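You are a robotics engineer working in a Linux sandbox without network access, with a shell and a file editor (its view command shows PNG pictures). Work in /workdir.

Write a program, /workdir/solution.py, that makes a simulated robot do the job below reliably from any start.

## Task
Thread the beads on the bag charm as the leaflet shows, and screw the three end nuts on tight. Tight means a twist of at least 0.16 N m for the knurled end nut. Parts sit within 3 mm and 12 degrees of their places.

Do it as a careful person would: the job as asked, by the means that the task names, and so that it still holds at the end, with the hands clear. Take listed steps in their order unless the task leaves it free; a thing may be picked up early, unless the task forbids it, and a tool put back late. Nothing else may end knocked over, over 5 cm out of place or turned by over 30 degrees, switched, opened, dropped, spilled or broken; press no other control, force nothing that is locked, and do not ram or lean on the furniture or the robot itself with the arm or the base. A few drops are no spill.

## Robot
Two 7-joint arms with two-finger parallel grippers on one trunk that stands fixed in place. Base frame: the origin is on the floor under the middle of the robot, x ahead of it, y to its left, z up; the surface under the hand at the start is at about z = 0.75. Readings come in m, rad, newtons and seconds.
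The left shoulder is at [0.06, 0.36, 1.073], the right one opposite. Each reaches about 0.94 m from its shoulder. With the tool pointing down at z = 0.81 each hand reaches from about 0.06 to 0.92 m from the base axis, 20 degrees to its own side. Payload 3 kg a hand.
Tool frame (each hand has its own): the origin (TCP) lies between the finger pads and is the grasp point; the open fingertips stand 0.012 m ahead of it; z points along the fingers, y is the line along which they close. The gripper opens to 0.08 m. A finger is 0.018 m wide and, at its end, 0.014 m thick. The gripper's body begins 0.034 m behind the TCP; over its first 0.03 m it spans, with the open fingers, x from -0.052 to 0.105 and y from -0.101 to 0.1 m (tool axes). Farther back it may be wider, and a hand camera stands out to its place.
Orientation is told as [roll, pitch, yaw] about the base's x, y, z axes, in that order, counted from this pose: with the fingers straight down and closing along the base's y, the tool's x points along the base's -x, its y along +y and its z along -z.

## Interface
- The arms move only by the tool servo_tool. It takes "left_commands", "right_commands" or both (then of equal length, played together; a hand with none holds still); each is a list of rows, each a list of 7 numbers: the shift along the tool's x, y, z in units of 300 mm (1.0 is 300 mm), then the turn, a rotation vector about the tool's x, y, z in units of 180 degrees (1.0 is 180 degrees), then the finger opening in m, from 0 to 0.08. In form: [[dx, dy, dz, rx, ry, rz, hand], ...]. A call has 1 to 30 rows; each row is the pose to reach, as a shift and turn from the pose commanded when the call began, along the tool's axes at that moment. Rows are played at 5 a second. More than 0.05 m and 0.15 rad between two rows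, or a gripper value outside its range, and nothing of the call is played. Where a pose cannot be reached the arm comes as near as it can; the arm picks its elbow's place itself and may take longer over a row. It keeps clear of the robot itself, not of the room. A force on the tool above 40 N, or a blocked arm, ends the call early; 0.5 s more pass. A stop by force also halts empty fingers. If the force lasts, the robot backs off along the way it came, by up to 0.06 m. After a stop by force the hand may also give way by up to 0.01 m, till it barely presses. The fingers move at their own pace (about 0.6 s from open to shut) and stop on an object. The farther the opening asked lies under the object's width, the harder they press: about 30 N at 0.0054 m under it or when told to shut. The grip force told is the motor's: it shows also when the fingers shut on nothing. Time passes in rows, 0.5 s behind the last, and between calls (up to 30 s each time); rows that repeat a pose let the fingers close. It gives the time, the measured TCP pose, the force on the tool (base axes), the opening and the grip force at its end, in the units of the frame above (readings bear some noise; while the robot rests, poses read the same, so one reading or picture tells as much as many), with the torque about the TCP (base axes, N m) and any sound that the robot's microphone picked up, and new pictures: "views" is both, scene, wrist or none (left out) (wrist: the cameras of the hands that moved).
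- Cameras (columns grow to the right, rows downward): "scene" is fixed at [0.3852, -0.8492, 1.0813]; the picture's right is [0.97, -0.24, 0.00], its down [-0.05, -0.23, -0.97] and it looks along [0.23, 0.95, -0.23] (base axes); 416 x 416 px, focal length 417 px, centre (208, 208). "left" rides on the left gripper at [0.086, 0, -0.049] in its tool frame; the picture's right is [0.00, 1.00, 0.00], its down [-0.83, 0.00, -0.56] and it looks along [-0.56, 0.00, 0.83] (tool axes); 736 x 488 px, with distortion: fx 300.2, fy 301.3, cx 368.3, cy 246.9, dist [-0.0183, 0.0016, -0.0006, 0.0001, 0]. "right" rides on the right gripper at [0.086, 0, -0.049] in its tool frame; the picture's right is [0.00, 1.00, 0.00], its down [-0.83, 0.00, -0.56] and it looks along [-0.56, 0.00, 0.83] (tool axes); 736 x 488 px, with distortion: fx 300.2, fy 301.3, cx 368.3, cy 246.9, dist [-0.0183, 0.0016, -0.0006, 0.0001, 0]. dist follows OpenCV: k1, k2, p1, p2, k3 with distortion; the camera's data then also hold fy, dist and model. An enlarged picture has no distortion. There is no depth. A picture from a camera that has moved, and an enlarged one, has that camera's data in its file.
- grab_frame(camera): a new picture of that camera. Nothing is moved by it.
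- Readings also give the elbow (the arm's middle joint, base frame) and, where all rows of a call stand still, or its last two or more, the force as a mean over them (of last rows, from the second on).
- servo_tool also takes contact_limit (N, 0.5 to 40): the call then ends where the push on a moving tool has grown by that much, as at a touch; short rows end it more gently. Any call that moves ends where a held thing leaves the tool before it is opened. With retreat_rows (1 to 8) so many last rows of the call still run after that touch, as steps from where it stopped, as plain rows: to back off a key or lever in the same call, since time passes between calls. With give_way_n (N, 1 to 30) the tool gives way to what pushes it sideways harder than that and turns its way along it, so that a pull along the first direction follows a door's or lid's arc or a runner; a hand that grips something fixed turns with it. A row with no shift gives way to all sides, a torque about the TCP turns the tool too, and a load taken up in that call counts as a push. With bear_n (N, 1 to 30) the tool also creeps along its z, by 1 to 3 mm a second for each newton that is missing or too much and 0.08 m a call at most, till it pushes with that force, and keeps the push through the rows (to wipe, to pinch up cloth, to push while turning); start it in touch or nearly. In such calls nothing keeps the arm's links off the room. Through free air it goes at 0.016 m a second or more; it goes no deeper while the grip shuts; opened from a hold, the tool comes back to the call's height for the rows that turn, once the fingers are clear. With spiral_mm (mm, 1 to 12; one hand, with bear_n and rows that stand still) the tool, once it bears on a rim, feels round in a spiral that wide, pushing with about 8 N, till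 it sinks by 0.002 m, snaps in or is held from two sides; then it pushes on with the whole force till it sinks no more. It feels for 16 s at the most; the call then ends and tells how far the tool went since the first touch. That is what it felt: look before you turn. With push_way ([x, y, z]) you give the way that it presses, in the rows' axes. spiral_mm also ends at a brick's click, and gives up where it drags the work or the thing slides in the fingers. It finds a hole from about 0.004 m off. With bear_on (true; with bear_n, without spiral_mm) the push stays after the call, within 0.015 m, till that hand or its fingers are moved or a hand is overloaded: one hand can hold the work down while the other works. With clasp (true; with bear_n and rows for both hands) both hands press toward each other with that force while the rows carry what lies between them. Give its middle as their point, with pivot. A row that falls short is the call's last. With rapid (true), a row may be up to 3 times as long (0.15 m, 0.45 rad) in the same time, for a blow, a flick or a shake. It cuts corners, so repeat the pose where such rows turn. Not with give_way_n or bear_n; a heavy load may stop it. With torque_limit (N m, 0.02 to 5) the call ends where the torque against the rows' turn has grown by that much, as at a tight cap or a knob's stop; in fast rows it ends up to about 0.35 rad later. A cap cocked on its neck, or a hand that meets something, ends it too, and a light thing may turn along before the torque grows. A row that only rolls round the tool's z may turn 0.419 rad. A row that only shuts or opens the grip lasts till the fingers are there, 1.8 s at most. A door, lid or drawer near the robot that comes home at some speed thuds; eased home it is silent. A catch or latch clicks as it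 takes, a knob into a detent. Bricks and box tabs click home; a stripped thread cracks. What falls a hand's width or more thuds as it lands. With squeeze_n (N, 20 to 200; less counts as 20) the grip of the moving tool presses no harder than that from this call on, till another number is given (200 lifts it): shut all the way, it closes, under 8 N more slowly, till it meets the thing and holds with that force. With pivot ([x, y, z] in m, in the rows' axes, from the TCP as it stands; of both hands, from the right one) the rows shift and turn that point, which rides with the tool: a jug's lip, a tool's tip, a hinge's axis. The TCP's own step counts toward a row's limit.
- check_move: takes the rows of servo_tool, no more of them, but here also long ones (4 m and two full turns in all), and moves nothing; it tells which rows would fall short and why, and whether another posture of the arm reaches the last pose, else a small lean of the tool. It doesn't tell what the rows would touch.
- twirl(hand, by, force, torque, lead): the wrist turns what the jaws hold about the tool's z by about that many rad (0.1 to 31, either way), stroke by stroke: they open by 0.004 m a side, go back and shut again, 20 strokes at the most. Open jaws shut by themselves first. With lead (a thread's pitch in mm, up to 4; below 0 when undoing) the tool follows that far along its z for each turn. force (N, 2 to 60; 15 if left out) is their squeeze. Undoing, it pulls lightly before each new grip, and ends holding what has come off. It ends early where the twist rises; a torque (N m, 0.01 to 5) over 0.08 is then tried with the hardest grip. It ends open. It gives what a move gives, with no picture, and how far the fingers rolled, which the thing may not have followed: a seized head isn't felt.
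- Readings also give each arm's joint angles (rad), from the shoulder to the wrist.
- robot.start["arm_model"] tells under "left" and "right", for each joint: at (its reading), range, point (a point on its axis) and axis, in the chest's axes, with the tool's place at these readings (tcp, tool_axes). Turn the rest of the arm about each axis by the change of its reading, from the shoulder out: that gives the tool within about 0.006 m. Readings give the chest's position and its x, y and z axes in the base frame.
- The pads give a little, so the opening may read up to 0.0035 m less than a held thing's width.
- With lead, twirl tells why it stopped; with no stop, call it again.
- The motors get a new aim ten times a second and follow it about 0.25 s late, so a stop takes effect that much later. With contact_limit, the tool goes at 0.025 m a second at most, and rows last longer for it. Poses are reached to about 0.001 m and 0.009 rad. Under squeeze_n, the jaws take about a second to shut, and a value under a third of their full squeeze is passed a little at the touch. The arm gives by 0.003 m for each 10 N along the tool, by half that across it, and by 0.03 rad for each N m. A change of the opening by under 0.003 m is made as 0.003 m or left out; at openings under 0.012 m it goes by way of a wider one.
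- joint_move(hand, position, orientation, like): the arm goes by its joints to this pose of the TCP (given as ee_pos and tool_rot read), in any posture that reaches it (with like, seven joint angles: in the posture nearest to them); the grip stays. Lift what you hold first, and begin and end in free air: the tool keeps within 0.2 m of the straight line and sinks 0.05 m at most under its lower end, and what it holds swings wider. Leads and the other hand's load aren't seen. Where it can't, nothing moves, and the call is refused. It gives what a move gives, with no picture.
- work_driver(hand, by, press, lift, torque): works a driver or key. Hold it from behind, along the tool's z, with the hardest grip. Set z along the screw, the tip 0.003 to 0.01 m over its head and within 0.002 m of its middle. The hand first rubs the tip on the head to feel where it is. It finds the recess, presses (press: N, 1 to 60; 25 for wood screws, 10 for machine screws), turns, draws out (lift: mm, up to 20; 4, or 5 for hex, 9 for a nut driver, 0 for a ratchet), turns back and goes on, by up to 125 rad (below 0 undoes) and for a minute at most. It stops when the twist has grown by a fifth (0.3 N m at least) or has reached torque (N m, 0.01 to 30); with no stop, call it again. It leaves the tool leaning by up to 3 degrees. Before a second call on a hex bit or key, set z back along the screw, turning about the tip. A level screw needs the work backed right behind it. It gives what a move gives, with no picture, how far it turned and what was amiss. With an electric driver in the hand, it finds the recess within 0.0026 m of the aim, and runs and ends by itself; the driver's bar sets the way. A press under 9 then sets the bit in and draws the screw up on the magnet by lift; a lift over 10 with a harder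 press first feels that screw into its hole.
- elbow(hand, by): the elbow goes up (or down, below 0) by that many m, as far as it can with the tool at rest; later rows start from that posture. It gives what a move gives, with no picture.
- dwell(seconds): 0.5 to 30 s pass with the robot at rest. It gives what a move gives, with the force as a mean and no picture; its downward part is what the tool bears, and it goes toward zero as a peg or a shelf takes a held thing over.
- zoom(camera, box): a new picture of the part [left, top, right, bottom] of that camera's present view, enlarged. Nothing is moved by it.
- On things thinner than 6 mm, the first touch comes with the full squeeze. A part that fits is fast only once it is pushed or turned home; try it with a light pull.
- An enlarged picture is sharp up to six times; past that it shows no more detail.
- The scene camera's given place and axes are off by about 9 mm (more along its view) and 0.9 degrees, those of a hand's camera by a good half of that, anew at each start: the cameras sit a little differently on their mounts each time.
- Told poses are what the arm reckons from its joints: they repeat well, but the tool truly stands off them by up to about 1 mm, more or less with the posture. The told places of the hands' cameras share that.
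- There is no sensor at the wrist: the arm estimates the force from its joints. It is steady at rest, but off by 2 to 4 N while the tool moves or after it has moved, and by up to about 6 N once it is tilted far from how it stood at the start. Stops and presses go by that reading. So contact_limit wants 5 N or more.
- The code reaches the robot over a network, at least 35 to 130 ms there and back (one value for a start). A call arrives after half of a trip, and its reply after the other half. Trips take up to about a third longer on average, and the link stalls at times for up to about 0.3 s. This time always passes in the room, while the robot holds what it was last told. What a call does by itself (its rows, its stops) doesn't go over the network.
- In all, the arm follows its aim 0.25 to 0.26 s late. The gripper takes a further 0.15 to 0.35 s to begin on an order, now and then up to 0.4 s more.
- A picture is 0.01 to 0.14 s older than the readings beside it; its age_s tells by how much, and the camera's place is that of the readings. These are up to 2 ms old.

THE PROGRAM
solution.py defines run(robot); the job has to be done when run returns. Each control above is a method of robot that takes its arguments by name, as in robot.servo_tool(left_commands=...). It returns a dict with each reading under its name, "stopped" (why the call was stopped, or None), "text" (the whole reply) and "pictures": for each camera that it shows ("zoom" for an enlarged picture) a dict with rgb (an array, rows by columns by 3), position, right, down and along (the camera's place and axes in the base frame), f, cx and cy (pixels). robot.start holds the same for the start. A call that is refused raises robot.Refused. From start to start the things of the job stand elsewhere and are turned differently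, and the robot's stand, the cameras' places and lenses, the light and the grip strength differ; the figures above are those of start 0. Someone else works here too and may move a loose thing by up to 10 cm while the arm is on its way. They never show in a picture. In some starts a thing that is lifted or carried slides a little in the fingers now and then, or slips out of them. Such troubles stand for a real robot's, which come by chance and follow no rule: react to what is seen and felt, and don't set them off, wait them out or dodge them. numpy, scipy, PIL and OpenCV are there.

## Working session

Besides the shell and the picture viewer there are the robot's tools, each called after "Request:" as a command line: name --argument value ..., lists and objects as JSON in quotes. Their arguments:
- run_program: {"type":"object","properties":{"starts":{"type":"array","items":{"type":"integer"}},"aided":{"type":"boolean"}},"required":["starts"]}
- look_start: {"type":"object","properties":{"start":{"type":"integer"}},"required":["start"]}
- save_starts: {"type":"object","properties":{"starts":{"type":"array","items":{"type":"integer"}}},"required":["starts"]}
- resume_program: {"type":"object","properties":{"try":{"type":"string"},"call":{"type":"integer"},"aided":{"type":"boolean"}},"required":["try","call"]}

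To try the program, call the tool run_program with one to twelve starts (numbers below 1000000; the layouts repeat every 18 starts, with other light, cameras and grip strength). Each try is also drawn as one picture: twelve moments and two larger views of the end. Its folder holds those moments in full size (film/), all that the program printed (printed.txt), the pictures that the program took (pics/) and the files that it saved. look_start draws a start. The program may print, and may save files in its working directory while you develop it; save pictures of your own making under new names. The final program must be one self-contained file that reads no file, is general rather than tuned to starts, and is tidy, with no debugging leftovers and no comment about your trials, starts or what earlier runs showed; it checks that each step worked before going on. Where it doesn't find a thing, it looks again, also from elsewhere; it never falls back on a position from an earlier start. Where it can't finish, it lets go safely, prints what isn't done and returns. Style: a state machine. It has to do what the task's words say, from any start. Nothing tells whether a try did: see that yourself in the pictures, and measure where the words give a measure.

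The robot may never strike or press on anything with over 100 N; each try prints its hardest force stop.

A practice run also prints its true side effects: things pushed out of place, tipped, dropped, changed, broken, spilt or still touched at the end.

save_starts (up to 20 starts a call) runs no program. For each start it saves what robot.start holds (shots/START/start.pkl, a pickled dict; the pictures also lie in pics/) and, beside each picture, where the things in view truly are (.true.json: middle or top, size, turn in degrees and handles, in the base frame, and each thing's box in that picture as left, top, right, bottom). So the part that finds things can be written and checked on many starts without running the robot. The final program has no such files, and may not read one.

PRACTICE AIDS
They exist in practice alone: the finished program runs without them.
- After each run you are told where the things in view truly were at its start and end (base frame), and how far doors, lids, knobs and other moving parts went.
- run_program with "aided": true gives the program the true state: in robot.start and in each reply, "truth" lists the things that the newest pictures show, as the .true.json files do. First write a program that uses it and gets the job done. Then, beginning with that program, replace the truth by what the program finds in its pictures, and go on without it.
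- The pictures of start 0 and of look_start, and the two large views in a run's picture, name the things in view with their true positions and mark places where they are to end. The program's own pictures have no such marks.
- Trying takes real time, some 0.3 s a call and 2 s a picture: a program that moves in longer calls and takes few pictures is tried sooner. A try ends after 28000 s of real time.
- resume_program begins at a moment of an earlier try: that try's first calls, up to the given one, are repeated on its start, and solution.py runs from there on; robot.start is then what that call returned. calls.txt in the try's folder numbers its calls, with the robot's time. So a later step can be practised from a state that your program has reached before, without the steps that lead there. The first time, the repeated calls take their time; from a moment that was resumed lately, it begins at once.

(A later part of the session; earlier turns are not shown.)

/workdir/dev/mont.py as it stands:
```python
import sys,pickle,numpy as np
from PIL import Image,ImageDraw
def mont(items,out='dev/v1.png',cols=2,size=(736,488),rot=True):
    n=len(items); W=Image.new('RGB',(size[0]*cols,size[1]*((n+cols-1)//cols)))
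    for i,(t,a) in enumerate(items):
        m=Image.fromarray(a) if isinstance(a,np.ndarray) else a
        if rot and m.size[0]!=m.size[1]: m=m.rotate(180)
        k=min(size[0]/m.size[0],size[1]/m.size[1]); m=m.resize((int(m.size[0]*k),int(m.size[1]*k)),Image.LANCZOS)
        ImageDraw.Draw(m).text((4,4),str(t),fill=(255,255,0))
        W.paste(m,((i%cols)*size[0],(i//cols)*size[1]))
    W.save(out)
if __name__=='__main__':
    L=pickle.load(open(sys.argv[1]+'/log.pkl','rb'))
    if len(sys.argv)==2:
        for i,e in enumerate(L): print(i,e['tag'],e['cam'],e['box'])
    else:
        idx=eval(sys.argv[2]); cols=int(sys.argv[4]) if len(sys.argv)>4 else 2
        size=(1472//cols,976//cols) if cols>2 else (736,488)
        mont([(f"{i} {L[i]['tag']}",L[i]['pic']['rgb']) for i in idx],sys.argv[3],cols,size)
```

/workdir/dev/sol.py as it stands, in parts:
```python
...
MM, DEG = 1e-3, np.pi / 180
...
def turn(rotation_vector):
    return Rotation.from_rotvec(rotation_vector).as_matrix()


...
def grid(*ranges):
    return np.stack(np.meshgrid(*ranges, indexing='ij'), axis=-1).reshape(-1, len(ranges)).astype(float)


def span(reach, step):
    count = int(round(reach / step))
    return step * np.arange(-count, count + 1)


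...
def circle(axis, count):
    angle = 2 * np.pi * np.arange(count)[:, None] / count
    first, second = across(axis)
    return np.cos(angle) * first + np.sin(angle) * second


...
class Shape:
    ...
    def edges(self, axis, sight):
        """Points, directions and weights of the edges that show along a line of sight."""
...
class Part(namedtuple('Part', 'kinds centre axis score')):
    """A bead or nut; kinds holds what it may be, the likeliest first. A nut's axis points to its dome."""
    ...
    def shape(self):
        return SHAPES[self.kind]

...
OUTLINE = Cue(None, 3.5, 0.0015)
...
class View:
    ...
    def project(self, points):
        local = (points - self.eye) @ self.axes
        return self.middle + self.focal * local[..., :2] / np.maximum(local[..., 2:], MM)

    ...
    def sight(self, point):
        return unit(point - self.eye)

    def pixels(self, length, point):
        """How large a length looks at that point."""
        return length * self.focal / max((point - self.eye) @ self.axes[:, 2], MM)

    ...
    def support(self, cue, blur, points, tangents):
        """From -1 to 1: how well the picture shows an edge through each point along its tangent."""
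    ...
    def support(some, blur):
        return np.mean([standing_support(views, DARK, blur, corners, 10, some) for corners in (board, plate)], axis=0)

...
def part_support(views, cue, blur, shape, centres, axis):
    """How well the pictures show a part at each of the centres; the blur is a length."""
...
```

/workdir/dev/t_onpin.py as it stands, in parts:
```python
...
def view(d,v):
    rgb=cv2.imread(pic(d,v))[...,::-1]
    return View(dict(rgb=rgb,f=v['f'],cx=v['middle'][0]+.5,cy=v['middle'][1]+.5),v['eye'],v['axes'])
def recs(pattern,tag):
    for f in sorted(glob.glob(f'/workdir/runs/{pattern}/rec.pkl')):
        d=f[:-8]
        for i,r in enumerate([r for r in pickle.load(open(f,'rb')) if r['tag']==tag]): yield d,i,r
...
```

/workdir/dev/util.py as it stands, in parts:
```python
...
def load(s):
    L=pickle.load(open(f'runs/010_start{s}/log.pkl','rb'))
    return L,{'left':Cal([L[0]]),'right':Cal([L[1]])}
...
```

Request:
run_program --starts '[10807,113,112,117,9006,108,14409]' --aided true

```text
start 10807: the program ran to its end; ended at 1472 s after 741 calls; force stops 0; side effects: none; picture: runs/033_start10807/film.png
truly, at the start (base frame, m): barrel bead middle [0.741, 0.251, 0.767], turned 121.0 degrees; barrel bead middle [0.854, 0.002, 0.768], turned 94.0 degrees; barrel bead middle [0.606, 0.331, 0.757], turned -89.0 degrees; barrel bead middle [0.761, -0.112, 0.768], turned 133.0 degrees; barrel bead middle [0.751, 0.347, 0.767], turned -24.0 degrees; barrel bead middle [0.837, -0.037, 0.769], turned 80.0 degrees; barrel bead middle [0.703, 0.448, 0.757], turned 171.0 degrees; barrel bead middle [0.864, -0.085, 0.767], turned -82.0 degrees; barrel bead middle [0.889, 0.358, 0.756], turned -91.0 degrees; barrel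 bead middle [0.622, -0.053, 0.769], turned 81.0 degrees; knurled end nut middle [0.656, 0.271, 0.769], turned 38.0 degrees; knurled end nut middle [0.645, 0.145, 0.769], turned 122.0 degrees; knurled end nut middle [0.663, 0.078, 0.769], turned -137.0 degrees; pink t-shirt middle [0.725, -0.388, 0.776], its own corners (two of the hem, then the upper outer ends) [[0.67, -0.411, 0.756], [0.695, -0.364, 0.752], [0.734, -0.422, 0.751], [0.723, -0.242, 0.757]], the middle of its top edge [0.764, -0.35, 0.752], 20% lying open; charm bar middle [0.76, 0.15, 0.817], turned -90.0 degrees; charm work board middle [0.75, 0.15, 0.779], turned -90.0 degrees
truly, at the end (base frame, m): barrel bead middle [0.76, 0.151, 0.827], turned 0.0 degrees; barrel bead middle [0.759, 0.15, 0.816], turned -114.0 degrees; barrel bead middle [0.759, 0.116, 0.84], turned -144.0 degrees; barrel bead middle [0.76, 0.116, 0.827], turned 155.0 degrees; barrel bead middle [0.761, 0.186, 0.815], turned -45.0 degrees; barrel bead middle [0.76, 0.151, 0.84], turned 92.0 degrees; barrel bead middle [0.761, 0.186, 0.84], turned 13.0 degrees; barrel bead middle [0.76, 0.116, 0.815], turned -69.0 degrees; barrel bead middle [0.761, 0.186, 0.827], turned -145.0 degrees; barrel bead middle [0.76, 0.151, 0.855], turned 115.0 degrees; knurled end nut middle [0.76, 0.185, 0.854], turned 18.0 degrees; knurled end nut middle [0.76, 0.15, 0.869], turned 103.0 degrees; knurled end nut middle [0.76, 0.115, 0.854], turned -167.0 degrees; pink t-shirt middle [0.725, -0.388, 0.776], its own corners (two of the hem, then the upper outer ends) [[0.67, -0.411, 0.756], [0.695, -0.364, 0.752], [0.734, -0.422, 0.751], [0.723, -0.242, 0.757]], the middle of its top edge [0.764, -0.35, 0.752], 20% lying open
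Setback: the nut part has slid in the fingers
Setback: the nut part has slid in the fingers
Setback: the nut part has slid in the fingers
Setback: the nut part has slid in the fingers
Setback: the nut part has slid in the fingers
Setback: the nut part has slid in the fingers
Setback: the nut part has slid in the fingers
All beads are threaded and the end nuts are tight.

start 113: the program ran to its end; ended at 911 s after 435 calls; force stops 0; side effects: none; picture: runs/033_start113/film.png
truly, at the start (base frame, m): barrel bead middle [0.814, 0.138, 0.767], turned 2.0 degrees; barrel bead middle [0.78, -0.094, 0.768], turned -104.0 degrees; barrel bead middle [0.651, 0.308, 0.769], turned -64.0 degrees; barrel bead middle [0.672, -0.197, 0.768], turned -1.0 degrees; barrel bead middle [0.77, 0.242, 0.767], turned 136.0 degrees; barrel bead middle [0.782, -0.138, 0.769], turned -83.0 degrees; barrel bead middle [0.721, 0.319, 0.769], turned -66.0 degrees; barrel bead middle [0.714, -0.213, 0.767], turned -41.0 degrees; barrel bead middle [0.893, 0.152, 0.756], turned -93.0 degrees; barrel bead middle [0.635, -0.075, 0.769], turned -47.0 degrees; knurled end nut middle [0.679, 0.178, 0.769], turned -40.0 degrees; knurled end nut middle [0.68, 0.05, 0.769], turned -90.0 degrees; knurled end nut middle [0.666, -0.124, 0.769], turned -168.0 degrees; charm bar middle [0.76, 0.05, 0.817], turned -90.0 degrees; charm work board middle [0.75, 0.05, 0.779], turned -90.0 degrees
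truly, at the end (base frame, m): barrel bead middle [0.76, 0.05, 0.827], turned -55.0 degrees; barrel bead middle [0.759, 0.05, 0.816], turned -42.0 degrees; barrel bead middle [0.759, 0.049, 0.855], turned -57.0 degrees; barrel bead middle [0.76, 0.015, 0.827], turned 3.0 degrees; barrel bead middle [0.761, 0.085, 0.815], turned 100.0 degrees; barrel bead middle [0.759, 0.049, 0.84], turned -24.0 degrees; barrel bead middle [0.759, 0.085, 0.84], turned -112.0 degrees; barrel bead middle [0.76, 0.015, 0.815], turned -37.0 degrees; barrel bead middle [0.76, 0.084, 0.827], turned 53.0 degrees; barrel bead middle [0.759, 0.014, 0.84], turned -59.0 degrees; knurled end nut middle [0.76, 0.085, 0.854], turned -29.0 degrees; knurled end nut middle [0.76, 0.05, 0.869], turned -122.0 degrees; knurled end nut middle [0.76, 0.015, 0.854], turned -171.0 degrees; pink t-shirt middle [0.725, -0.488, 0.776], its own corners (two of the hem, then the upper outer ends) [[0.67, -0.511, 0.756], [0.695, -0.464, 0.752], [0.734, -0.522, 0.751], [0.723, -0.342, 0.757]], the middle of its top edge [0.764, -0.45, 0.752], 20% lying open
All beads are threaded and the end nuts are tight.

start 112: the program ran to its end; ended at 1116 s after 486 calls; force stops 0; side effects: none; picture: runs/033_start112/film.png
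truly, at the start (base frame, m): barrel bead middle [0.739, 0.141, 0.767], turned -161.0 degrees; barrel bead middle [0.849, -0.177, 0.758], turned -97.0 degrees; barrel bead middle [0.605, 0.158, 0.769], turned 51.0 degrees; barrel bead middle [0.655, -0.07, 0.768], turned -90.0 degrees; barrel bead middle [0.814, 0.251, 0.767], turned -149.0 degrees; barrel bead middle [0.73, -0.121, 0.769], turned 149.0 degrees; barrel bead middle [0.655, 0.075, 0.769], turned 55.0 degrees; barrel bead middle [0.698, -0.203, 0.767], turned 16.0 degrees; barrel bead middle [0.695, 0.232, 0.768], turned 28.0 degrees; barrel bead middle [0.56, -0.138, 0.757], turned -76.0 degrees; knurled end nut middle [0.642, 0.115, 0.769], turned 158.0 degrees; knurled end nut middle [0.635, 0.019, 0.769], turned 26.0 degrees; knurled end nut middle [0.628, -0.028, 0.769], turned -141.0 degrees; pink t-shirt middle [0.675, -0.488, 0.776], its own corners (two of the hem, then the upper outer ends) [[0.62, -0.511, 0.756], [0.646, -0.464, 0.752], [0.684, -0.521, 0.751], [0.674, -0.342, 0.757]], the middle of its top edge [0.715, -0.449, 0.752], 20% lying open; charm bar middle [0.71, 0.05, 0.817], turned -90.0 degrees
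truly, at the end (base frame, m): barrel bead middle [0.71, 0.085, 0.815], turned -117.0 degrees; barrel bead middle [0.71, 0.014, 0.827], turned 8.0 degrees; barrel bead middle [0.711, 0.085, 0.84], turned 74.0 degrees; barrel bead middle [0.71, 0.05, 0.816], turned -105.0 degrees; barrel bead middle [0.71, 0.049, 0.827], turned 158.0 degrees; barrel bead middle [0.71, 0.049, 0.84], turned 152.0 degrees; barrel bead middle [0.71, 0.014, 0.84], turned 52.0 degrees; barrel bead middle [0.71, 0.014, 0.815], turned 44.0 degrees; barrel bead middle [0.711, 0.085, 0.827], turned 45.0 degrees; barrel bead middle [0.71, 0.049, 0.855], turned -39.0 degrees; knurled end nut middle [0.71, 0.085, 0.854], turned 158.0 degrees; knurled end nut middle [0.71, 0.05, 0.869], turned 109.0 degrees; knurled end nut middle [0.71, 0.015, 0.854], turned -70.0 degrees; pink t-shirt middle [0.675, -0.488, 0.776], its own corners (two of the hem, then the upper outer ends) [[0.62, -0.511, 0.756], [0.646, -0.464, 0.752], [0.684, -0.521, 0.751], [0.674, -0.342, 0.757]], the middle of its top edge [0.715, -0.449, 0.752], 20% lying open
Setback: the fingers came down on something
All beads are threaded and the end nuts are tight.

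start 117: the program ran to its end; ended at 1032 s after 480 calls; force stops 0; side effects: none; picture: runs/033_start117/film.png
truly, at the start (base frame, m): barrel bead middle [0.793, 0.246, 0.767], turned 6.0 degrees; barrel bead middle [0.871, -0.127, 0.768], turned 84.0 degrees; barrel bead middle [0.705, 0.377, 0.769], turned 114.0 degrees; barrel bead middle [0.734, -0.19, 0.756], turned 147.0 degrees; barrel bead middle [0.869, 0.316, 0.767], turned -23.0 degrees; barrel bead middle [0.87, -0.084, 0.769], turned -26.0 degrees; barrel bead middle [0.69, 0.325, 0.769], turned -173.0 degrees; barrel bead middle [0.711, -0.035, 0.767], turned 176.0 degrees; barrel bead middle [0.831, 0.308, 0.768], turned -131.0 degrees; barrel bead middle [0.599, -0.019, 0.758], turned 77.0 degrees; knurled end nut middle [0.658, 0.201, 0.769], turned -108.0 degrees; knurled end nut middle [0.68, 0.1, 0.769], turned -90.0 degrees; knurled end nut middle [0.675, 0.045, 0.769], turned -90.0 degrees; charm bar middle [0.76, 0.1, 0.817], turned -90.0 degrees; charm work board middle [0.75, 0.1, 0.779], turned -90.0 degrees; pink t-shirt middle [0.725, -0.438, 0.776], its own corners (two of the hem, then the upper outer ends) [[0.67, -0.461, 0.756], [0.695, -0.414, 0.752], [0.734, -0.472, 0.751], [0.723, -0.292, 0.757]], the middle of its top edge [0.764, -0.4, 0.752], 20% lying open
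truly, at the end (base frame, m): barrel bead middle [0.76, 0.134, 0.815], turned -4.0 degrees; barrel bead middle [0.76, 0.066, 0.827], turned 98.0 degrees; barrel bead middle [0.76, 0.136, 0.84], turned -44.0 degrees; barrel bead middle [0.76, 0.136, 0.827], turned 165.0 degrees; barrel bead middle [0.759, 0.1, 0.827], turned -54.0 degrees; barrel bead middle [0.759, 0.1, 0.84], turned -10.0 degrees; barrel bead middle [0.76, 0.065, 0.84], turned 167.0 degrees; barrel bead middle [0.759, 0.065, 0.815], turned -165.0 degrees; barrel bead middle [0.759, 0.1, 0.816], turned -156.0 degrees; barrel bead middle [0.759, 0.1, 0.855], turned 26.0 degrees; knurled end nut middle [0.76, 0.135, 0.854], turned -115.0 degrees; knurled end nut middle [0.76, 0.1, 0.869], turned -119.0 degrees; knurled end nut middle [0.76, 0.065, 0.854], turned -123.0 degrees; pink t-shirt middle [0.725, -0.438, 0.776], its own corners (two of the hem, then the upper outer ends) [[0.67, -0.461, 0.756], [0.695, -0.414, 0.752], [0.734, -0.472, 0.751], [0.723, -0.292, 0.757]], the middle of its top edge [0.764, -0.4, 0.752], 20% lying open
All beads are threaded and the end nuts are tight.

start 9006: the program ran to its end; ended at 899 s after 434 calls; force stops 0; side effects: none; picture: runs/033_start9006/film.png
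truly, at the start (base frame, m): barrel bead middle [0.641, 0.145, 0.767], turned -176.0 degrees; barrel bead middle [0.743, -0.185, 0.768], turned -52.0 degrees; barrel bead middle [0.63, 0.295, 0.758], turned 177.0 degrees; barrel bead middle [0.605, -0.12, 0.768], turned -90.0 degrees; barrel bead middle [0.742, 0.192, 0.767], turned -135.0 degrees; barrel bead middle [0.645, -0.224, 0.769], turned 165.0 degrees; barrel bead middle [0.484, 0.151, 0.757], turned -19.0 degrees; barrel bead middle [0.585, -0.22, 0.767], turned -34.0 degrees; barrel bead middle [0.796, 0.141, 0.756], turned -90.0 degrees; barrel bead middle [0.541, -0.187, 0.769], turned -157.0 degrees; knurled end nut middle [0.599, 0.085, 0.769], turned -15.0 degrees; knurled end nut middle [0.58, 0.0, 0.769], turned -90.0 degrees; knurled end nut middle [0.556, -0.14, 0.769], turned -60.0 degrees; charm bar middle [0.66, 0.0, 0.817], turned -90.0 degrees; charm work board middle [0.65, 0.0, 0.779], turned -90.0 degrees; pink t-shirt middle [0.625, -0.538, 0.776], its own corners (two of the hem, then the upper outer ends) [[0.57, -0.561, 0.756], [0.596, -0.514, 0.752], [0.634, -0.571, 0.751], [0.624, -0.392, 0.757]], the middle of its top edge [0.665, -0.5, 0.752], 20% lying open
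truly, at the end (base frame, m): barrel bead middle [0.661, 0.034, 0.815], turned -144.0 degrees; barrel bead middle [0.659, -0.035, 0.827], turned -60.0 degrees; barrel bead middle [0.659, 0.0, 0.855], turned -9.0 degrees; barrel bead middle [0.659, 0.0, 0.816], turned -68.0 degrees; barrel bead middle [0.659, -0.001, 0.827], turned -141.0 degrees; barrel bead middle [0.659, 0.0, 0.84], turned 155.0 degrees; barrel bead middle [0.661, 0.034, 0.84], turned -66.0 degrees; barrel bead middle [0.659, -0.035, 0.815], turned -35.0 degrees; barrel bead middle [0.661, 0.034, 0.827], turned -161.0 degrees; barrel bead middle [0.659, -0.036, 0.84], turned -142.0 degrees; knurled end nut middle [0.66, 0.035, 0.854], turned 2.0 degrees; knurled end nut middle [0.66, 0.0, 0.869], turned -117.0 degrees; knurled end nut middle [0.66, -0.035, 0.854], turned -37.0 degrees; pink t-shirt middle [0.625, -0.538, 0.776], its own corners (two of the hem, then the upper outer ends) [[0.57, -0.561, 0.756], [0.596, -0.514, 0.752], [0.634, -0.571, 0.751], [0.624, -0.392, 0.757]], the middle of its top edge [0.665, -0.5, 0.752], 20% lying open
Setback: the fingers did not close on the gold part
All beads are threaded and the end nuts are tight.

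start 108: the program ran to its end; ended at 924 s after 423 calls; force stops 0; side effects: none; picture: runs/033_start108/film.png
truly, at the start (base frame, m): barrel bead middle [0.835, 0.161, 0.755], turned -72.0 degrees; barrel bead middle [0.752, -0.201, 0.768], turned 118.0 degrees; barrel bead middle [0.637, 0.246, 0.758], turned -179.0 degrees; barrel bead middle [0.582, -0.307, 0.768], turned 122.0 degrees; barrel bead middle [0.635, 0.041, 0.767], turned -94.0 degrees; barrel bead middle [0.65, -0.187, 0.769], turned -7.0 degrees; barrel bead middle [0.551, 0.202, 0.769], turned 172.0 degrees; barrel bead middle [0.695, -0.32, 0.767], turned -174.0 degrees; barrel bead middle [0.758, 0.096, 0.768], turned 175.0 degrees; barrel bead middle [0.544, -0.209, 0.769], turned -35.0 degrees; knurled end nut middle [0.576, 0.091, 0.769], turned 75.0 degrees; knurled end nut middle [0.521, -0.106, 0.769], turned -134.0 degrees; knurled end nut middle [0.558, -0.174, 0.769], turned 31.0 degrees; charm bar middle [0.66, -0.05, 0.817], turned -90.0 degrees; pink t-shirt middle [0.625, -0.588, 0.776], its own corners (two of the hem, then the upper outer ends) [[0.57, -0.611, 0.756], [0.596, -0.564, 0.752], [0.634, -0.621, 0.751], [0.624, -0.442, 0.757]], the middle of its top edge [0.665, -0.55, 0.752], 20% lying open; charm work board middle [0.65, -0.05, 0.779], turned -90.0 degrees
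truly, at the end (base frame, m): barrel bead middle [0.661, -0.05, 0.827], turned -40.0 degrees; barrel bead middle [0.661, -0.085, 0.827], turned 116.0 degrees; barrel bead middle [0.66, -0.05, 0.855], turned -125.0 degrees; barrel bead middle [0.66, -0.016, 0.827], turned 127.0 degrees; barrel bead middle [0.66, -0.015, 0.815], turned 161.0 degrees; barrel bead middle [0.66, -0.05, 0.84], turned 6.0 degrees; barrel bead middle [0.66, -0.016, 0.84], turned 153.0 degrees; barrel bead middle [0.661, -0.086, 0.815], turned -35.0 degrees; barrel bead middle [0.66, -0.05, 0.816], turned 170.0 degrees; barrel bead middle [0.661, -0.085, 0.84], turned -41.0 degrees; knurled end nut middle [0.66, -0.015, 0.854], turned 90.0 degrees; knurled end nut middle [0.66, -0.05, 0.869], turned 4.0 degrees; knurled end nut middle [0.66, -0.085, 0.854], turned 52.0 degrees; pink t-shirt middle [0.625, -0.588, 0.776], its own corners (two of the hem, then the upper outer ends) [[0.57, -0.611, 0.756], [0.596, -0.564, 0.752], [0.634, -0.621, 0.751], [0.624, -0.442, 0.757]], the middle of its top edge [0.665, -0.55, 0.752], 20% lying open
All beads are threaded and the end nuts are tight.

start 14409: the program ran to its end; ended at 953 s after 461 calls; force stops 0; side effects: none; picture: runs/033_start14409/film.png
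truly, at the start (base frame, m): barrel bead middle [0.793, 0.246, 0.767], turned 6.0 degrees; barrel bead middle [0.871, -0.127, 0.768], turned 84.0 degrees; barrel bead middle [0.705, 0.377, 0.769], turned 114.0 degrees; barrel bead middle [0.734, -0.19, 0.756], turned 147.0 degrees; barrel bead middle [0.869, 0.316, 0.767], turned -23.0 degrees; barrel bead middle [0.87, -0.084, 0.769], turned -26.0 degrees; barrel bead middle [0.69, 0.325, 0.769], turned -173.0 degrees; barrel bead middle [0.711, -0.035, 0.767], turned 176.0 degrees; barrel bead middle [0.831, 0.308, 0.768], turned -131.0 degrees; barrel bead middle [0.599, -0.019, 0.758], turned 77.0 degrees; knurled end nut middle [0.658, 0.201, 0.769], turned -108.0 degrees; knurled end nut middle [0.68, 0.1, 0.769], turned -90.0 degrees; knurled end nut middle [0.675, 0.045, 0.769], turned -90.0 degrees; charm bar middle [0.76, 0.1, 0.817], turned -90.0 degrees; charm work board middle [0.75, 0.1, 0.779], turned -90.0 degrees
truly, at the end (base frame, m): barrel bead middle [0.761, 0.135, 0.815], turned -1.0 degrees; barrel bead middle [0.761, 0.065, 0.827], turned 88.0 degrees; barrel bead middle [0.76, 0.136, 0.84], turned 77.0 degrees; barrel bead middle [0.76, 0.136, 0.827], turned 126.0 degrees; barrel bead middle [0.76, 0.101, 0.827], turned -69.0 degrees; barrel bead middle [0.761, 0.1, 0.84], turned -6.0 degrees; barrel bead middle [0.761, 0.065, 0.84], turned 164.0 degrees; barrel bead middle [0.76, 0.066, 0.815], turned 179.0 degrees; barrel bead middle [0.76, 0.101, 0.816], turned 180.0 degrees; barrel bead middle [0.761, 0.101, 0.855], turned 28.0 degrees; knurled end nut middle [0.76, 0.135, 0.854], turned -116.0 degrees; knurled end nut middle [0.76, 0.1, 0.869], turned -113.0 degrees; knurled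 end nut middle [0.76, 0.065, 0.854], turned -123.0 degrees; pink t-shirt middle [0.725, -0.438, 0.776], its own corners (two of the hem, then the upper outer ends) [[0.67, -0.461, 0.756], [0.695, -0.414, 0.752], [0.734, -0.472, 0.751], [0.723, -0.292, 0.757]], the middle of its top edge [0.764, -0.4, 0.752], 20% lying open
All beads are threaded and the end nuts are tight.
```

```bash
cd /workdir; grep -nE "in hand|SETBACK|   grasp|   part " runs/033_start10807/log.txt | tail -48 | cut -c1-215; cat dev/t_hand.py
```

```text
171: 417.0 #264    part red [836.8, -37.7, 768.8] axis [0.0, 0.0, 1.0] score 1.33 moved [1.2, -0.5, -0.2] bottom 761.3 TRUE red tilt 0 err [-0.2, -0.7, -0.2]
173: 417.0 #264    grasp right [835.8, -37.4, 777.2] yaw 165 lean -25 staged in tool [-2.6, -0.0, 8.0] room 31.7 stretch 0.702
181: 450.2 #281    part red [675.3, -24.6, 769.3] axis [0.0, 0.0, 1.0] score 1.28 moved [-0.3, 0.7, -0.2] bottom 761.8 TRUE red tilt 0 err [-0.7, 0.4, 0.3]
183: 450.2 #281    grasp left [675.3, -24.6, 775.1] yaw -60 lean 0 direct in tool [0.0, 0.0, 5.8] room 25.0 stretch 0.644
189: 464.6 #292    in hand red [0.2, 0.5, 5.9] axis [-0.0, -0.0, -1.0] score 0.80 expected [0.2, 0.0, 5.9] [0.0, 0.0, -1.0] gap 0.0182 TRUE red tilt 0 err [-1.5, 0.2, 0.1]
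196: 478.3 #301    part nut [644.5, 145.5, 769.1] axis [0.0, 0.0, 1.0] score 0.98 moved [2.9, -1.3, 0.1] bottom 762.1 TRUE nut tilt 0 err [-0.5, 0.5, 0.1]
199: 484.1 #305    part nut [662.4, 77.9, 769.1] axis [0.0, 0.0, 1.0] score 0.93 moved [0.9, -2.9, 0.1] bottom 762.1 TRUE nut tilt 0 err [-0.6, -0.1, 0.1]
202: 491.0 #309    part nut [655.6, 271.1, 768.9] axis [0.0, 0.0, 1.0] score 0.96 moved [2.0, 0.3, -0.1] bottom 761.9 TRUE nut tilt 0 err [-0.4, 0.1, -0.1]
205: 502.5 #314    part white [621.6, -52.4, 768.9] axis [0.0, 0.0, 1.0] score 1.34 moved [2.0, 0.8, 11.9] bottom 761.9 TRUE white tilt 0 err [-0.4, 0.6, -0.1]
207: 502.5 #314    grasp left [621.6, -52.4, 775.2] yaw -60 lean 0 direct in tool [0.0, 0.0, 6.3] room 44.3 stretch 0.616
213: 525.7 #327    in hand white [0.7, -0.0, 6.5] axis [0.0, -0.0, -1.0] score 0.77 expected [0.4, -0.0, 6.1] [0.0, 0.0, -1.0] gap 0.0163 TRUE white tilt 0 err [-0.2, 0.9, -0.2]
220: 539.6 #336    part nut [662.4, 77.9, 768.8] axis [0.0, 0.0, 1.0] score 0.91 moved [-0.0, 0.0, -0.3] bottom 761.8 TRUE nut tilt 0 err [-0.6, -0.1, -0.2]
222: 539.6 #336    grasp left [662.4, 77.9, 776.8] yaw -15 lean 0 direct in tool [0.0, 0.0, 8.0] room 26.6 stretch 0.584
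227: 556.0 #346    in hand nut [-1.6, 0.5, 5.9] axis [-0.17, -0.0, -0.99] score 0.38 expected [0.0, -0.0, 8.1] [0.0, -0.0, -1.0] gap 0.0139 TRUE nut tilt 0 err [-0.3, 0.1, -0.8]
228: 556.0 #346    SETBACK the nut part has slid in the fingers
238: 589.4 #368    part nut [699.6, 0.8, 768.8] axis [0.0, 0.0, 1.0] score 0.90 moved [1.8, 0.2, -0.2] bottom 761.8 TRUE nut tilt 0 err [-0.4, 0.8, -0.2]
240: 589.4 #368    grasp left [699.6, 0.8, 776.8] yaw -60 lean 0 direct in tool [0.0, 0.0, 8.0] room 18.8 stretch 0.652
245: 603.8 #378    in hand nut [-2.0, 0.5, 5.4] axis [-0.17, -0.0, -0.98] score 0.38 expected [-0.1, 0.0, 8.0] [0.0, 0.0, -1.0] gap 0.0139 TRUE nut tilt 0 err [-0.8, 0.0, -0.7]
246: 603.8 #378    SETBACK the nut part has slid in the fingers
256: 636.6 #400    part nut [699.7, 1.7, 770.1] axis [0.0, 0.0, 1.0] score 0.91 moved [-0.2, 1.1, 1.1] bottom 763.1 TRUE nut tilt 0 err [-0.3, 0.7, 1.1]
258: 636.6 #400    grasp left [699.7, 1.7, 778.1] yaw -60 lean 0 direct in tool [0.0, 0.0, 8.0] room 17.8 stretch 0.651
263: 651.1 #410    in hand nut [-1.8, 1.0, 5.6] axis [-0.09, 0.0, -1.0] score 0.39 expected [0.1, -0.0, 8.2] [0.0, 0.0, -1.0] gap 0.0137 TRUE nut tilt 1 err [-1.4, 1.3, 1.2]
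264: 651.1 #410    SETBACK the nut part has slid in the fingers
279: 700.6 #442    part nut [700.0, 1.0, 770.3] axis [0.0, 0.0, 1.0] score 0.92 moved [-0.5, -1.0, 1.3] bottom 763.3 TRUE nut tilt 0 err [-1.0, 1.0, 1.3]
281: 700.6 #442    grasp left [700.0, 1.0, 778.3] yaw -60 lean 0 direct in tool [0.0, 0.0, 8.0] room 18.0 stretch 0.652
286: 715.1 #452    in hand nut [-1.8, 0.5, 5.2] axis [-0.09, 0.0, -1.0] score 0.43 expected [-0.2, 0.0, 7.5] [0.0, 0.0, -1.0] gap 0.0139 TRUE nut tilt 0 err [-0.7, 0.7, 1.2]
287: 715.1 #452    SETBACK the nut part has slid in the fingers
297: 748.6 #474    part nut [700.3, 0.7, 769.5] axis [0.0, 0.0, 1.0] score 0.90 moved [0.2, 0.3, 0.5] bottom 762.5 TRUE nut tilt 0 err [-0.7, 0.7, 0.5]
299: 748.6 #474    grasp left [700.3, 0.7, 777.5] yaw -60 lean 0 direct in tool [0.0, 0.0, 8.0] room 18.7 stretch 0.652
304: 763.0 #484    in hand nut [-1.7, 0.5, 5.4] axis [-0.09, 0.0, -1.0] score 0.41 expected [0.2, 0.0, 8.0] [0.0, 0.0, -1.0] gap 0.0137 TRUE nut tilt 0 err [-1.1, 0.9, 0.9]
305: 763.0 #484    SETBACK the nut part has slid in the fingers
316: 797.1 #507    part nut [700.5, 0.0, 769.1] axis [0.0, 0.0, 1.0] score 0.89 moved [0.0, -0.0, 0.1] bottom 762.1 TRUE nut tilt 0 err [-0.5, 1.0, 0.1]
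318: 797.1 #507    grasp left [700.5, 0.0, 777.1] yaw -60 lean 0 direct in tool [0.0, 0.0, 8.0] room 19.0 stretch 0.653
323: 811.9 #517    in hand nut [-2.0, 0.5, 5.4] axis [-0.09, 0.0, -1.0] score 0.42 expected [-0.1, -0.0, 8.1] [-0.0, 0.0, -1.0] gap 0.0137 TRUE nut tilt 1 err [-0.4, 0.9, 0.1]
324: 811.9 #517    SETBACK the nut part has slid in the fingers
339: 860.7 #549    part nut [700.5, 0.6, 769.6] axis [0.0, 0.0, 1.0] score 0.92 moved [0.3, -1.6, 0.6] bottom 762.6 TRUE nut tilt 0 err [-0.5, 0.6, 0.6]
341: 860.7 #549    grasp left [700.5, 0.6, 777.6] yaw -60 lean 0 direct in tool [0.0, 0.0, 8.0] room 18.6 stretch 0.653
346: 875.0 #559    in hand nut [-2.1, 0.5, 5.6] axis [0.0, 0.0, -1.0] score 0.44 expected [-0.2, -0.0, 8.3] [0.0, 0.0, -1.0] gap 0.0135 TRUE nut tilt 0 err [-0.8, 0.4, 0.5]
347: 875.0 #559    SETBACK the nut part has slid in the fingers
357: 908.1 #581    part nut [701.3, -0.0, 769.2] axis [0.0, 0.0, 1.0] score 0.91 moved [1.0, -0.2, 0.2] bottom 762.2 TRUE nut tilt 0 err [-0.7, 1.0, 0.2]
359: 908.1 #581    grasp left [701.3, -0.0, 777.2] yaw -60 lean 0 direct in tool [0.0, 0.0, 8.0] room 19.3 stretch 0.654
364: 922.6 #591    in hand nut [-0.1, 0.5, 8.0] axis [0.0, 0.0, -1.0] score 0.45 expected [-0.1, -0.0, 8.0] [-0.0, 0.0, -1.0] gap 0.0135 TRUE nut tilt 0 err [-0.5, 0.7, -0.0]
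380:1081.5 #632    part nut [655.5, 271.3, 769.2] axis [0.0, 0.0, 1.0] score 0.96 moved [1.6, 1.2, 0.2] bottom 762.2 TRUE nut tilt 0 err [-0.5, 0.3, 0.2]
382:1081.5 #632    grasp left [655.5, 271.3, 777.2] yaw -30 lean 0 direct in tool [0.0, 0.0, 8.0] room 38.2 stretch 0.522
387:1096.7 #642    in hand nut [0.9, 0.5, 7.8] axis [-0.0, -0.0, -1.0] score 0.46 expected [0.7, -0.0, 7.6] [-0.0, -0.0, -1.0] gap 0.0135 TRUE nut tilt 0 err [-0.8, 0.5, 0.2]
411:1298.1 #693    part nut [644.2, 145.9, 769.6] axis [0.0, 0.0, 1.0] score 0.97 moved [2.2, -2.2, 0.6] bottom 762.6 TRUE nut tilt 0 err [-0.8, 0.9, 0.6]
413:1298.1 #693    grasp left [644.2, 145.9, 777.6] yaw -45 lean 0 direct in tool [0.0, 0.0, 8.0] room 9.3 stretch 0.542
418:1314.4 #703    in hand nut [-0.0, 0.5, 8.2] axis [0.0, -0.0, -1.0] score 0.44 expected [-0.0, -0.0, 8.2] [0.0, -0.0, -1.0] gap 0.0139 TRUE nut tilt 0 err [-0.4, 0.7, 0.2]
from t_onpin import *
import types
out={}
for d,i,r in recs('016_*','hand'):
    if i>=13: continue
    at,axes=r['pose']; held=Part(*r['expected']).into(at,axes)
    arm=types.SimpleNamespace(measured=lambda:(at,axes),held=held)
    p=find_in_hand(view(d,r['views'][0]),arm)
    out.setdefault(p.kind,[]).append((np.linalg.norm(p.centre-held.centre)*1000,np.degrees(np.arccos(min(1,p.axis@held.axis))),p.score))
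for k,v in out.items(): print(k,len(v),np.percentile(v,[0,50,90,100],axis=0).T.round(2).tolist())
out={}
for d,i,r in recs('016_*','pin'):
    if i>=13: continue
    kind=r['result'][0][0]
    v=view(d,r['views'][0]);p=find_on_pin(v,kind,r['tip'],r['heights']+(2*MM if kind=='nut' else 0))
    out.setdefault(kind,[]).append((p.score,(p.centre[2]-r['heights'].mean())*1000))
for k,v in out.items(): print(k,len(v),np.percentile(v,[0,5,50,90,100],axis=0).T.round(2).tolist())
```

```bash
cd /workdir && for s in 112 9006; do echo == $s; grep -n -B9 -A12 SETBACK runs/033_start$s/log.txt | cut -c1-200; done
```

```text
== 112
25-  64.2 #51 CHOOSE (1, 'gold')  real 88
26-  64.2 #51 INSPECT   
27-  65.4 #52    elbow right [0.3262, -0.2431, 1.2221] -> [0.3262, -0.2431, 1.2221] tool moved [0.0, 0.1, -0.2] took 1.2
28-  74.4 #57    part gold [739.7, 141.8, 765.2] axis [0.0, 0.0, 1.0] score 1.17 moved [1.3, 1.2, -3.8] bottom 759.7 TRUE gold tilt 0 err [0.7, 0.8, -1.8]
29-  74.4 #57 PICK   
30-  74.4 #57    grasp left [739.7, 141.8, 773.0] yaw 30 lean 0 direct in tool [0.0, 0.0, 7.8] room 1.6 stretch 0.633
31-  78.9 #59    lower left 0.2 miss [0.0, 0.6, -0.2] F [-0.8, 1.8, 2.0] gap 0.0214
32-  80.5 #60    reply servo_tool [0.7397, 0.1421, 0.7771] [-0.9, 2.2, 2.4] gap 0.0212 stopped in row 5 (left hand): the force on the tool changed by as much as was asked; the commanded pose now lies 
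33-  80.5 #60    lower left 4.1 miss [-0.1, 0.3, -0.0] F [-0.9, 2.2, 2.4] gap 0.0212
34:  80.5 #60    SETBACK the fingers came down on something
35-  80.5 #60 RECOVER   
36-  83.2 #62 SEARCH   
37-  91.9 #73    found 13 w/n(-45,26)0.95 t(-45,-119)0.92 w/n(-94,106)0.92 n/w(-142,-188)0.89 t(-3,182)0.87 n/w(-65,-30)0.87 g(39,90)0.87 r(30,-172)0.85 n/w(-72,-78)0.82 t(146,-228)0.80 n/w(-57,64)0.7
38-  91.9 #73 CHOOSE (1, 'gold')  real 131
39-  91.9 #73 INSPECT   
40- 104.6 #79    part gold [739.1, 142.2, 766.4] axis [0.0, 0.0, 1.0] score 1.27 moved [-0.0, 2.6, -2.6] bottom 760.9 TRUE gold tilt 0 err [0.1, 1.2, -0.6]
41- 104.6 #79 PICK   
42- 104.6 #79    grasp left [739.1, 142.2, 774.2] yaw -90 lean 0 direct in tool [0.0, 0.0, 7.8] room 1.0 stretch 0.632
43- 111.0 #81    lower left -0.3 miss [0.2, 0.0, 0.3] F [-0.2, 0.3, 2.6] gap 0.0221
44- 112.6 #82    lower left 0.3 miss [0.2, -0.1, -0.3] F [-0.4, 0.2, 1.4] gap 0.0221
45- 115.3 #84 ALIGN  left 
46- 119.9 #88    tip 2 [710.2, 86.2, 853.3] 0.84 TRUE err tool [-0.0, 0.3, 0.7]
== 9006
23-  66.5 #49 CONFIRM (-1, 'gold')  
24-  68.2 #51    on pin gold [659.8, -35.7, 815.4] axis [0.0, 0.0, 1.0] score 0.63 dz -0.0 TRUE gold tilt 0 err [-0.2, -0.7, 0.4]
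25-  68.2 #51 CHOOSE (1, 'gold')  real 85
26-  68.2 #51 INSPECT   
27-  76.8 #56    part gold [640.1, 144.7, 767.4] axis [0.0, 0.0, 1.0] score 1.25 moved [-0.7, -1.0, -1.6] bottom 761.9 TRUE gold tilt 0 err [-0.9, -0.3, 0.4]
28-  76.8 #56 PICK   
29-  76.8 #56    grasp left [640.1, 144.7, 775.2] yaw -45 lean 0 direct in tool [0.0, 0.0, 7.8] room 27.1 stretch 0.538
30-  81.8 #58    lower left 0.3 miss [-0.4, -0.3, -0.3] F [-2.5, -1.3, -0.7] gap 0.0208
31-  83.5 #59    lower left -0.6 miss [-0.2, 0.7, 0.6] F [-2.3, -1.1, 0.8] gap 0.0208
32:  85.0 #60    SETBACK the fingers did not close on the gold part
33-  85.0 #60 RECOVER   
34-  87.8 #62 SEARCH   
35-  96.3 #73    found 13 w/n(-112,-186)0.95 t(-48,-120)0.89 w/n(-168,150)0.89 t(90,-184)0.87 g(92,192)0.86 r(-5,-224)0.84 n/w(-49,84)0.83 n/w(-19,296)0.83 g(64,120)0.82 n/w(-95,-140)0.82 n/w(-69,-2)0
36-  96.3 #73 CHOOSE (1, 'gold')  real 124
37-  96.3 #73 INSPECT   
38- 106.5 #78    part gold [713.4, 120.2, 767.4] axis [0.0, 0.0, 1.0] score 1.27 moved [-0.7, 1.0, -1.6] bottom 761.9 TRUE gold tilt 0 err [-1.6, -0.8, 0.4]
39- 106.5 #78 PICK   
40- 106.5 #78    grasp left [713.4, 120.2, 775.2] yaw -75 lean 0 direct in tool [0.0, 0.0, 7.8] room 17.6 stretch 0.615
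41- 111.2 #80    lower left -0.2 miss [0.1, 0.2, 0.2] F [-1.1, 0.0, 1.1] gap 0.0216
42- 112.8 #81    lower left 0.1 miss [0.4, 0.3, -0.1] F [-2.6, -1.2, 1.2] gap 0.0216
43- 115.6 #83 ALIGN  left 
44- 120.8 #87    tip 2 [659.1, 34.2, 854.1] 0.85 TRUE err tool [-0.0, -1.2, -0.1]
```

```bash
cd /workdir/dev && cat t_onpin.py; cat util.py | head -40; ls ../runs/033_start10807/pics | sed -n 1,5p
```

```text
import pickle,glob,sys,numpy as np,cv2
sys.path.insert(0,'/workdir/dev')
from sol import *
def pic(d,v):
    calls=[int(l.split()[0]) for l in open(d+'/calls.txt') if l.split()[-1]=='zoom']
    return sorted(glob.glob(d+'/pics/*_zoom.png'),key=lambda f:int(f.split('/')[-1].split('_')[0]))[calls.index(v['call'])-len(calls)]
def view(d,v):
    rgb=cv2.imread(pic(d,v))[...,::-1]
    return View(dict(rgb=rgb,f=v['f'],cx=v['middle'][0]+.5,cy=v['middle'][1]+.5),v['eye'],v['axes'])
def recs(pattern,tag):
    for f in sorted(glob.glob(f'/workdir/runs/{pattern}/rec.pkl')):
        d=f[:-8]
        for i,r in enumerate([r for r in pickle.load(open(f,'rb')) if r['tag']==tag]): yield d,i,r
if __name__=='__main__':
    out={}
    for d,i,r in recs('016_*','pin'):
        if i>=13: continue
        pin,kind=STEPS[i]
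        if r['result'][0][0]!=kind: continue
        later=[st.kind for st in STEPS[i+1:] if st.pin==pin]
        if not later: continue
        v=view(d,r['views'][0]); h=r['heights'].mean()+SHAPES[kind].half+SHAPES[later[0]].half
        p=find_on_pin(v,later[0],r['tip'],h+span(5*MM,MM/2))
        out.setdefault(later[0],[]).append((round(p.score,2),round((p.centre[2]-h)*1000,1)))
    for k,v in out.items(): print(k,len(v),sorted(v)[-6:])
import sys; sys.path.insert(0,'dev')
from core import *
import pickle,time
from base import rot
from PIL import Image,ImageDraw
from mont import mont
def toolview(e):
    h=e['cam']; eye,ax=told_camera(e['pic']); p=np.array(e['state'][h+'_ee_pos']); R=rot(e['state'][h+'_tool_rot'])
    return View(e['pic'],R.T@(eye-p),R.T@ax)
class Cal:
    def __init__(s,es):
        vs=[toolview(e) for e in es]
        t,R,s.fit=fit_pads(vs,[e['state'][e['cam']+'_finger_gap'] for e in es])
        v=vs[0]; eye=R.T@(v.eye-t); ax=R.T@v.axes
        s.t=v.axes.T@(eye-v.eye); s.R=v.axes.T@ax; s.eye=eye; s.ax=ax
    def view(s,e):
        eye,ax=told_camera(e['pic']); return View(e['pic'],eye+ax@s.t,ax@s.R)
def load(s):
    L=pickle.load(open(f'runs/010_start{s}/log.pkl','rb'))
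    return L,{'left':Cal([L[0]]),'right':Cal([L[1]])}
def overlay(v,sets,k=1,crop=None):
    im=Image.fromarray((np.clip(v.rgb,0,1)**1.5*255).astype(np.uint8))
    if k!=1: im=im.resize((im.size[0]*k,im.size[1]*k),Image.BICUBIC)
    d=ImageDraw.Draw(im)
    for P,sup in sets:
        for (a,b),s in zip((v.project(P)+0.5)*k,sup): d.ellipse([a-1.5,b-1.5,a+1.5,b+1.5],fill='lime' if s>0.3 else 'red')
    return im
def kind_of(t):
    if 'nut' in t['name']: return 'nut'
    if 'bead' in t['name'] and t.get('size'): return {0.015:'gold',0.017:'white',0.018:'teal',0.019:'red'}.get(t['size'][0])
000_left.json
000_left.png
000_right.json
000_right.png
000_scene.json
```

```bash
cd /workdir/dev && cat > t_hand2.py <<'EOF'
from t_onpin import *
ims=[]
sel=[(d,r) for d,i,r in recs('033_start10807','hand') if r['expected'][0][0]=='nut'][:2]+[(d,r) for d,i,r in recs('033_start11[27]','hand') if r['expected'][0][0]=='nut'][:1]
for d,r in sel:
    v=view(d,r['views'][0]); row=[]
    for key in ('expected','result'):
        p=Part(*r[key]); im=np.ascontiguousarray((np.clip(v.rgb,0,1)**1.4*255).astype(np.uint8)[...,::-1])
        pts,tan,w=p.shape.edges(p.axis,v.sight(p.centre)); sup=v.support(OUTLINE,round(v.pixels(0.2*MM,p.centre)),p.centre+pts,tan)
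        for (a,b),s in zip(v.project(p.centre+pts),sup): cv2.circle(im,(int(a),int(b)),3,(0,255,0) if s>0.3 else (0,0,255),-1)
        row.append(cv2.resize(im,None,fx=0.7,fy=0.7))
    ims.append(np.hstack(row))
cv2.imwrite('v1.png',np.vstack(ims))
EOF
python3 t_hand2.py
```

```text
(no output)
```

View /workdir/dev/v1.png

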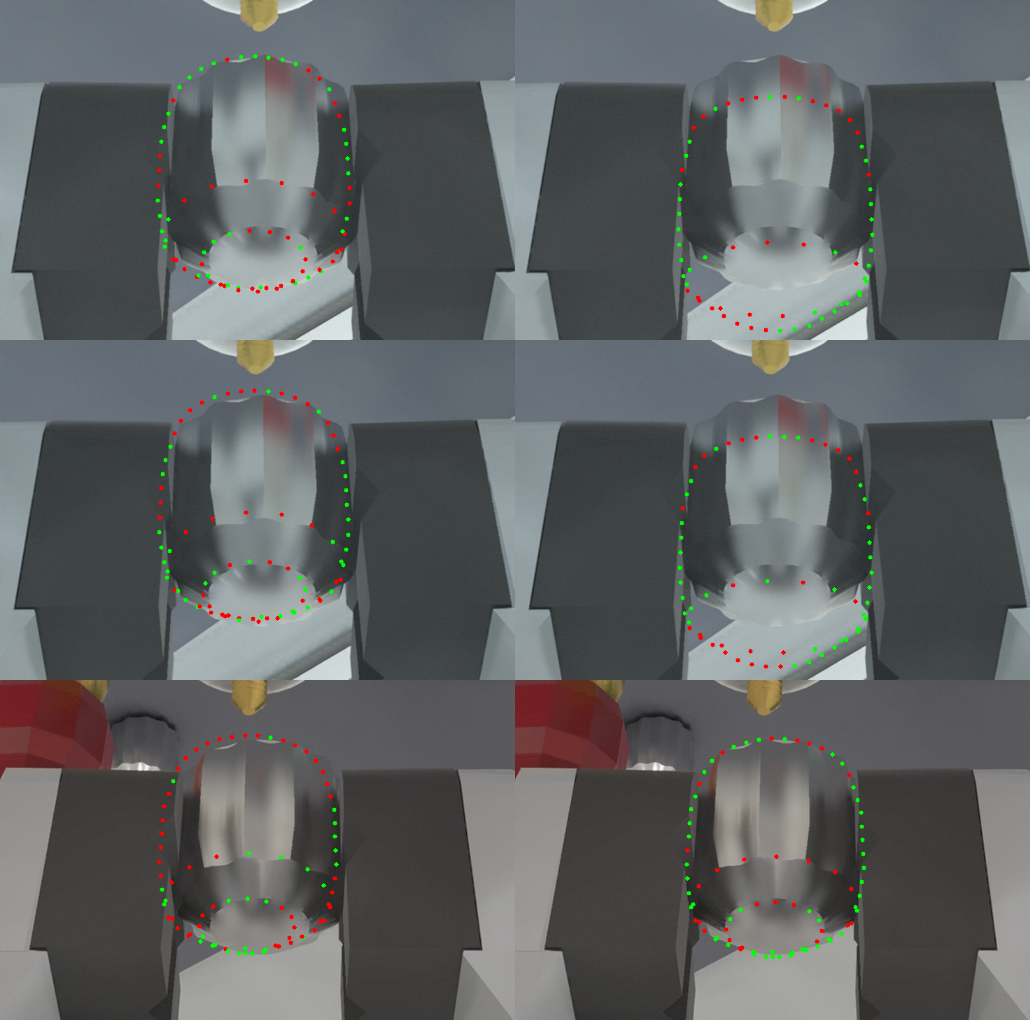

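```bash
cd /workdir/dev && nproc && cat > t_hand3.py <<'EOF'
from t_onpin import *
from multiprocessing import Pool
def prof(a):
    d,r=a
    try: v=view(d,r['views'][0])
    except Exception as e: return None
    at,axes=r['pose']; part=Part(*r['expected'])
    slide=np.cross(v.sight(part.centre),axes[:,1]); S=span(12*MM,MM/4)
    centres=part.centre+grid(S,span(MM,MM/2))@np.array([slide,axes[:,1]])
    T=span(30*DEG,5*DEG); out=[]
    for tilt in T:
        axis=turn(tilt*axes[:,1])@part.axis
        out.append(part_support([v],OUTLINE,0.2*MM,part.shape,centres,axis).reshape(len(S),-1).max(axis=1))
    return d,part.kind,np.array(out)
if __name__=='__main__':
    L=[(d,r) for pat in ('020_*','022_*','030_*','033_*') for d,i,r in recs(pat,'hand')]
    with Pool(4) as p: R=[x for x in p.map(prof,L) if x]
    pickle.dump(R,open('/tmp/hand.pkl','wb')); print(len(R))
EOF
time OMP_NUM_THREADS=1 python3 t_hand3.py; cat > t_hand4.py <<'EOF'
import pickle,numpy as np
R=pickle.load(open('/tmp/hand.pkl','rb')); S=np.arange(-48,49)/4; T=np.radians(np.arange(-30,31,5))
for lam in (0,0.01,0.02,0.03,0.04):
    line=[]
    for kind in ('gold','teal','white','red','nut'):
        fa=0;n=0;det=[]
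        for d,k,P in R:
            if k!=kind: continue
            n+=1
            def alarm(s0):
                Q=P-0.2*abs(T)[:,None]-lam*abs(S-s0); Q=np.where(abs(S-s0)<=7,Q,-9); i,j=np.unravel_index(Q.argmax(),Q.shape)
                return abs(S[j]-s0)>2.5 or abs(T[i])>np.radians(22)
            fa+=alarm(0); det+=[alarm(4),alarm(-4)]
        line.append('%s fa %d/%d det %.2f'%(kind,fa,n,np.mean(det)))
    print(lam,' | '.join(line))
EOF
python3 t_hand4.py
```

```text
2
355
0 gold fa 0/87 det 0.97 | teal fa 1/89 det 0.99 | white fa 0/77 det 0.97 | red fa 0/26 det 1.00 | nut fa 7/76 det 0.95
0.01 gold fa 0/87 det 0.97 | teal fa 1/89 det 0.99 | white fa 0/77 det 0.97 | red fa 0/26 det 1.00 | nut fa 7/76 det 0.95
0.02 gold fa 0/87 det 0.97 | teal fa 1/89 det 0.99 | white fa 0/77 det 0.97 | red fa 0/26 det 1.00 | nut fa 2/76 det 0.93
0.03 gold fa 0/87 det 0.97 | teal fa 1/89 det 0.99 | white fa 0/77 det 0.97 | red fa 0/26 det 1.00 | nut fa 1/76 det 0.89
0.04 gold fa 0/87 det 0.97 | teal fa 1/89 det 0.98 | white fa 0/77 det 0.97 | red fa 0/26 det 1.00 | nut fa 0/76 det 0.86
real	0m18.322s
user	0m33.453s
sys	0m2.140s
```

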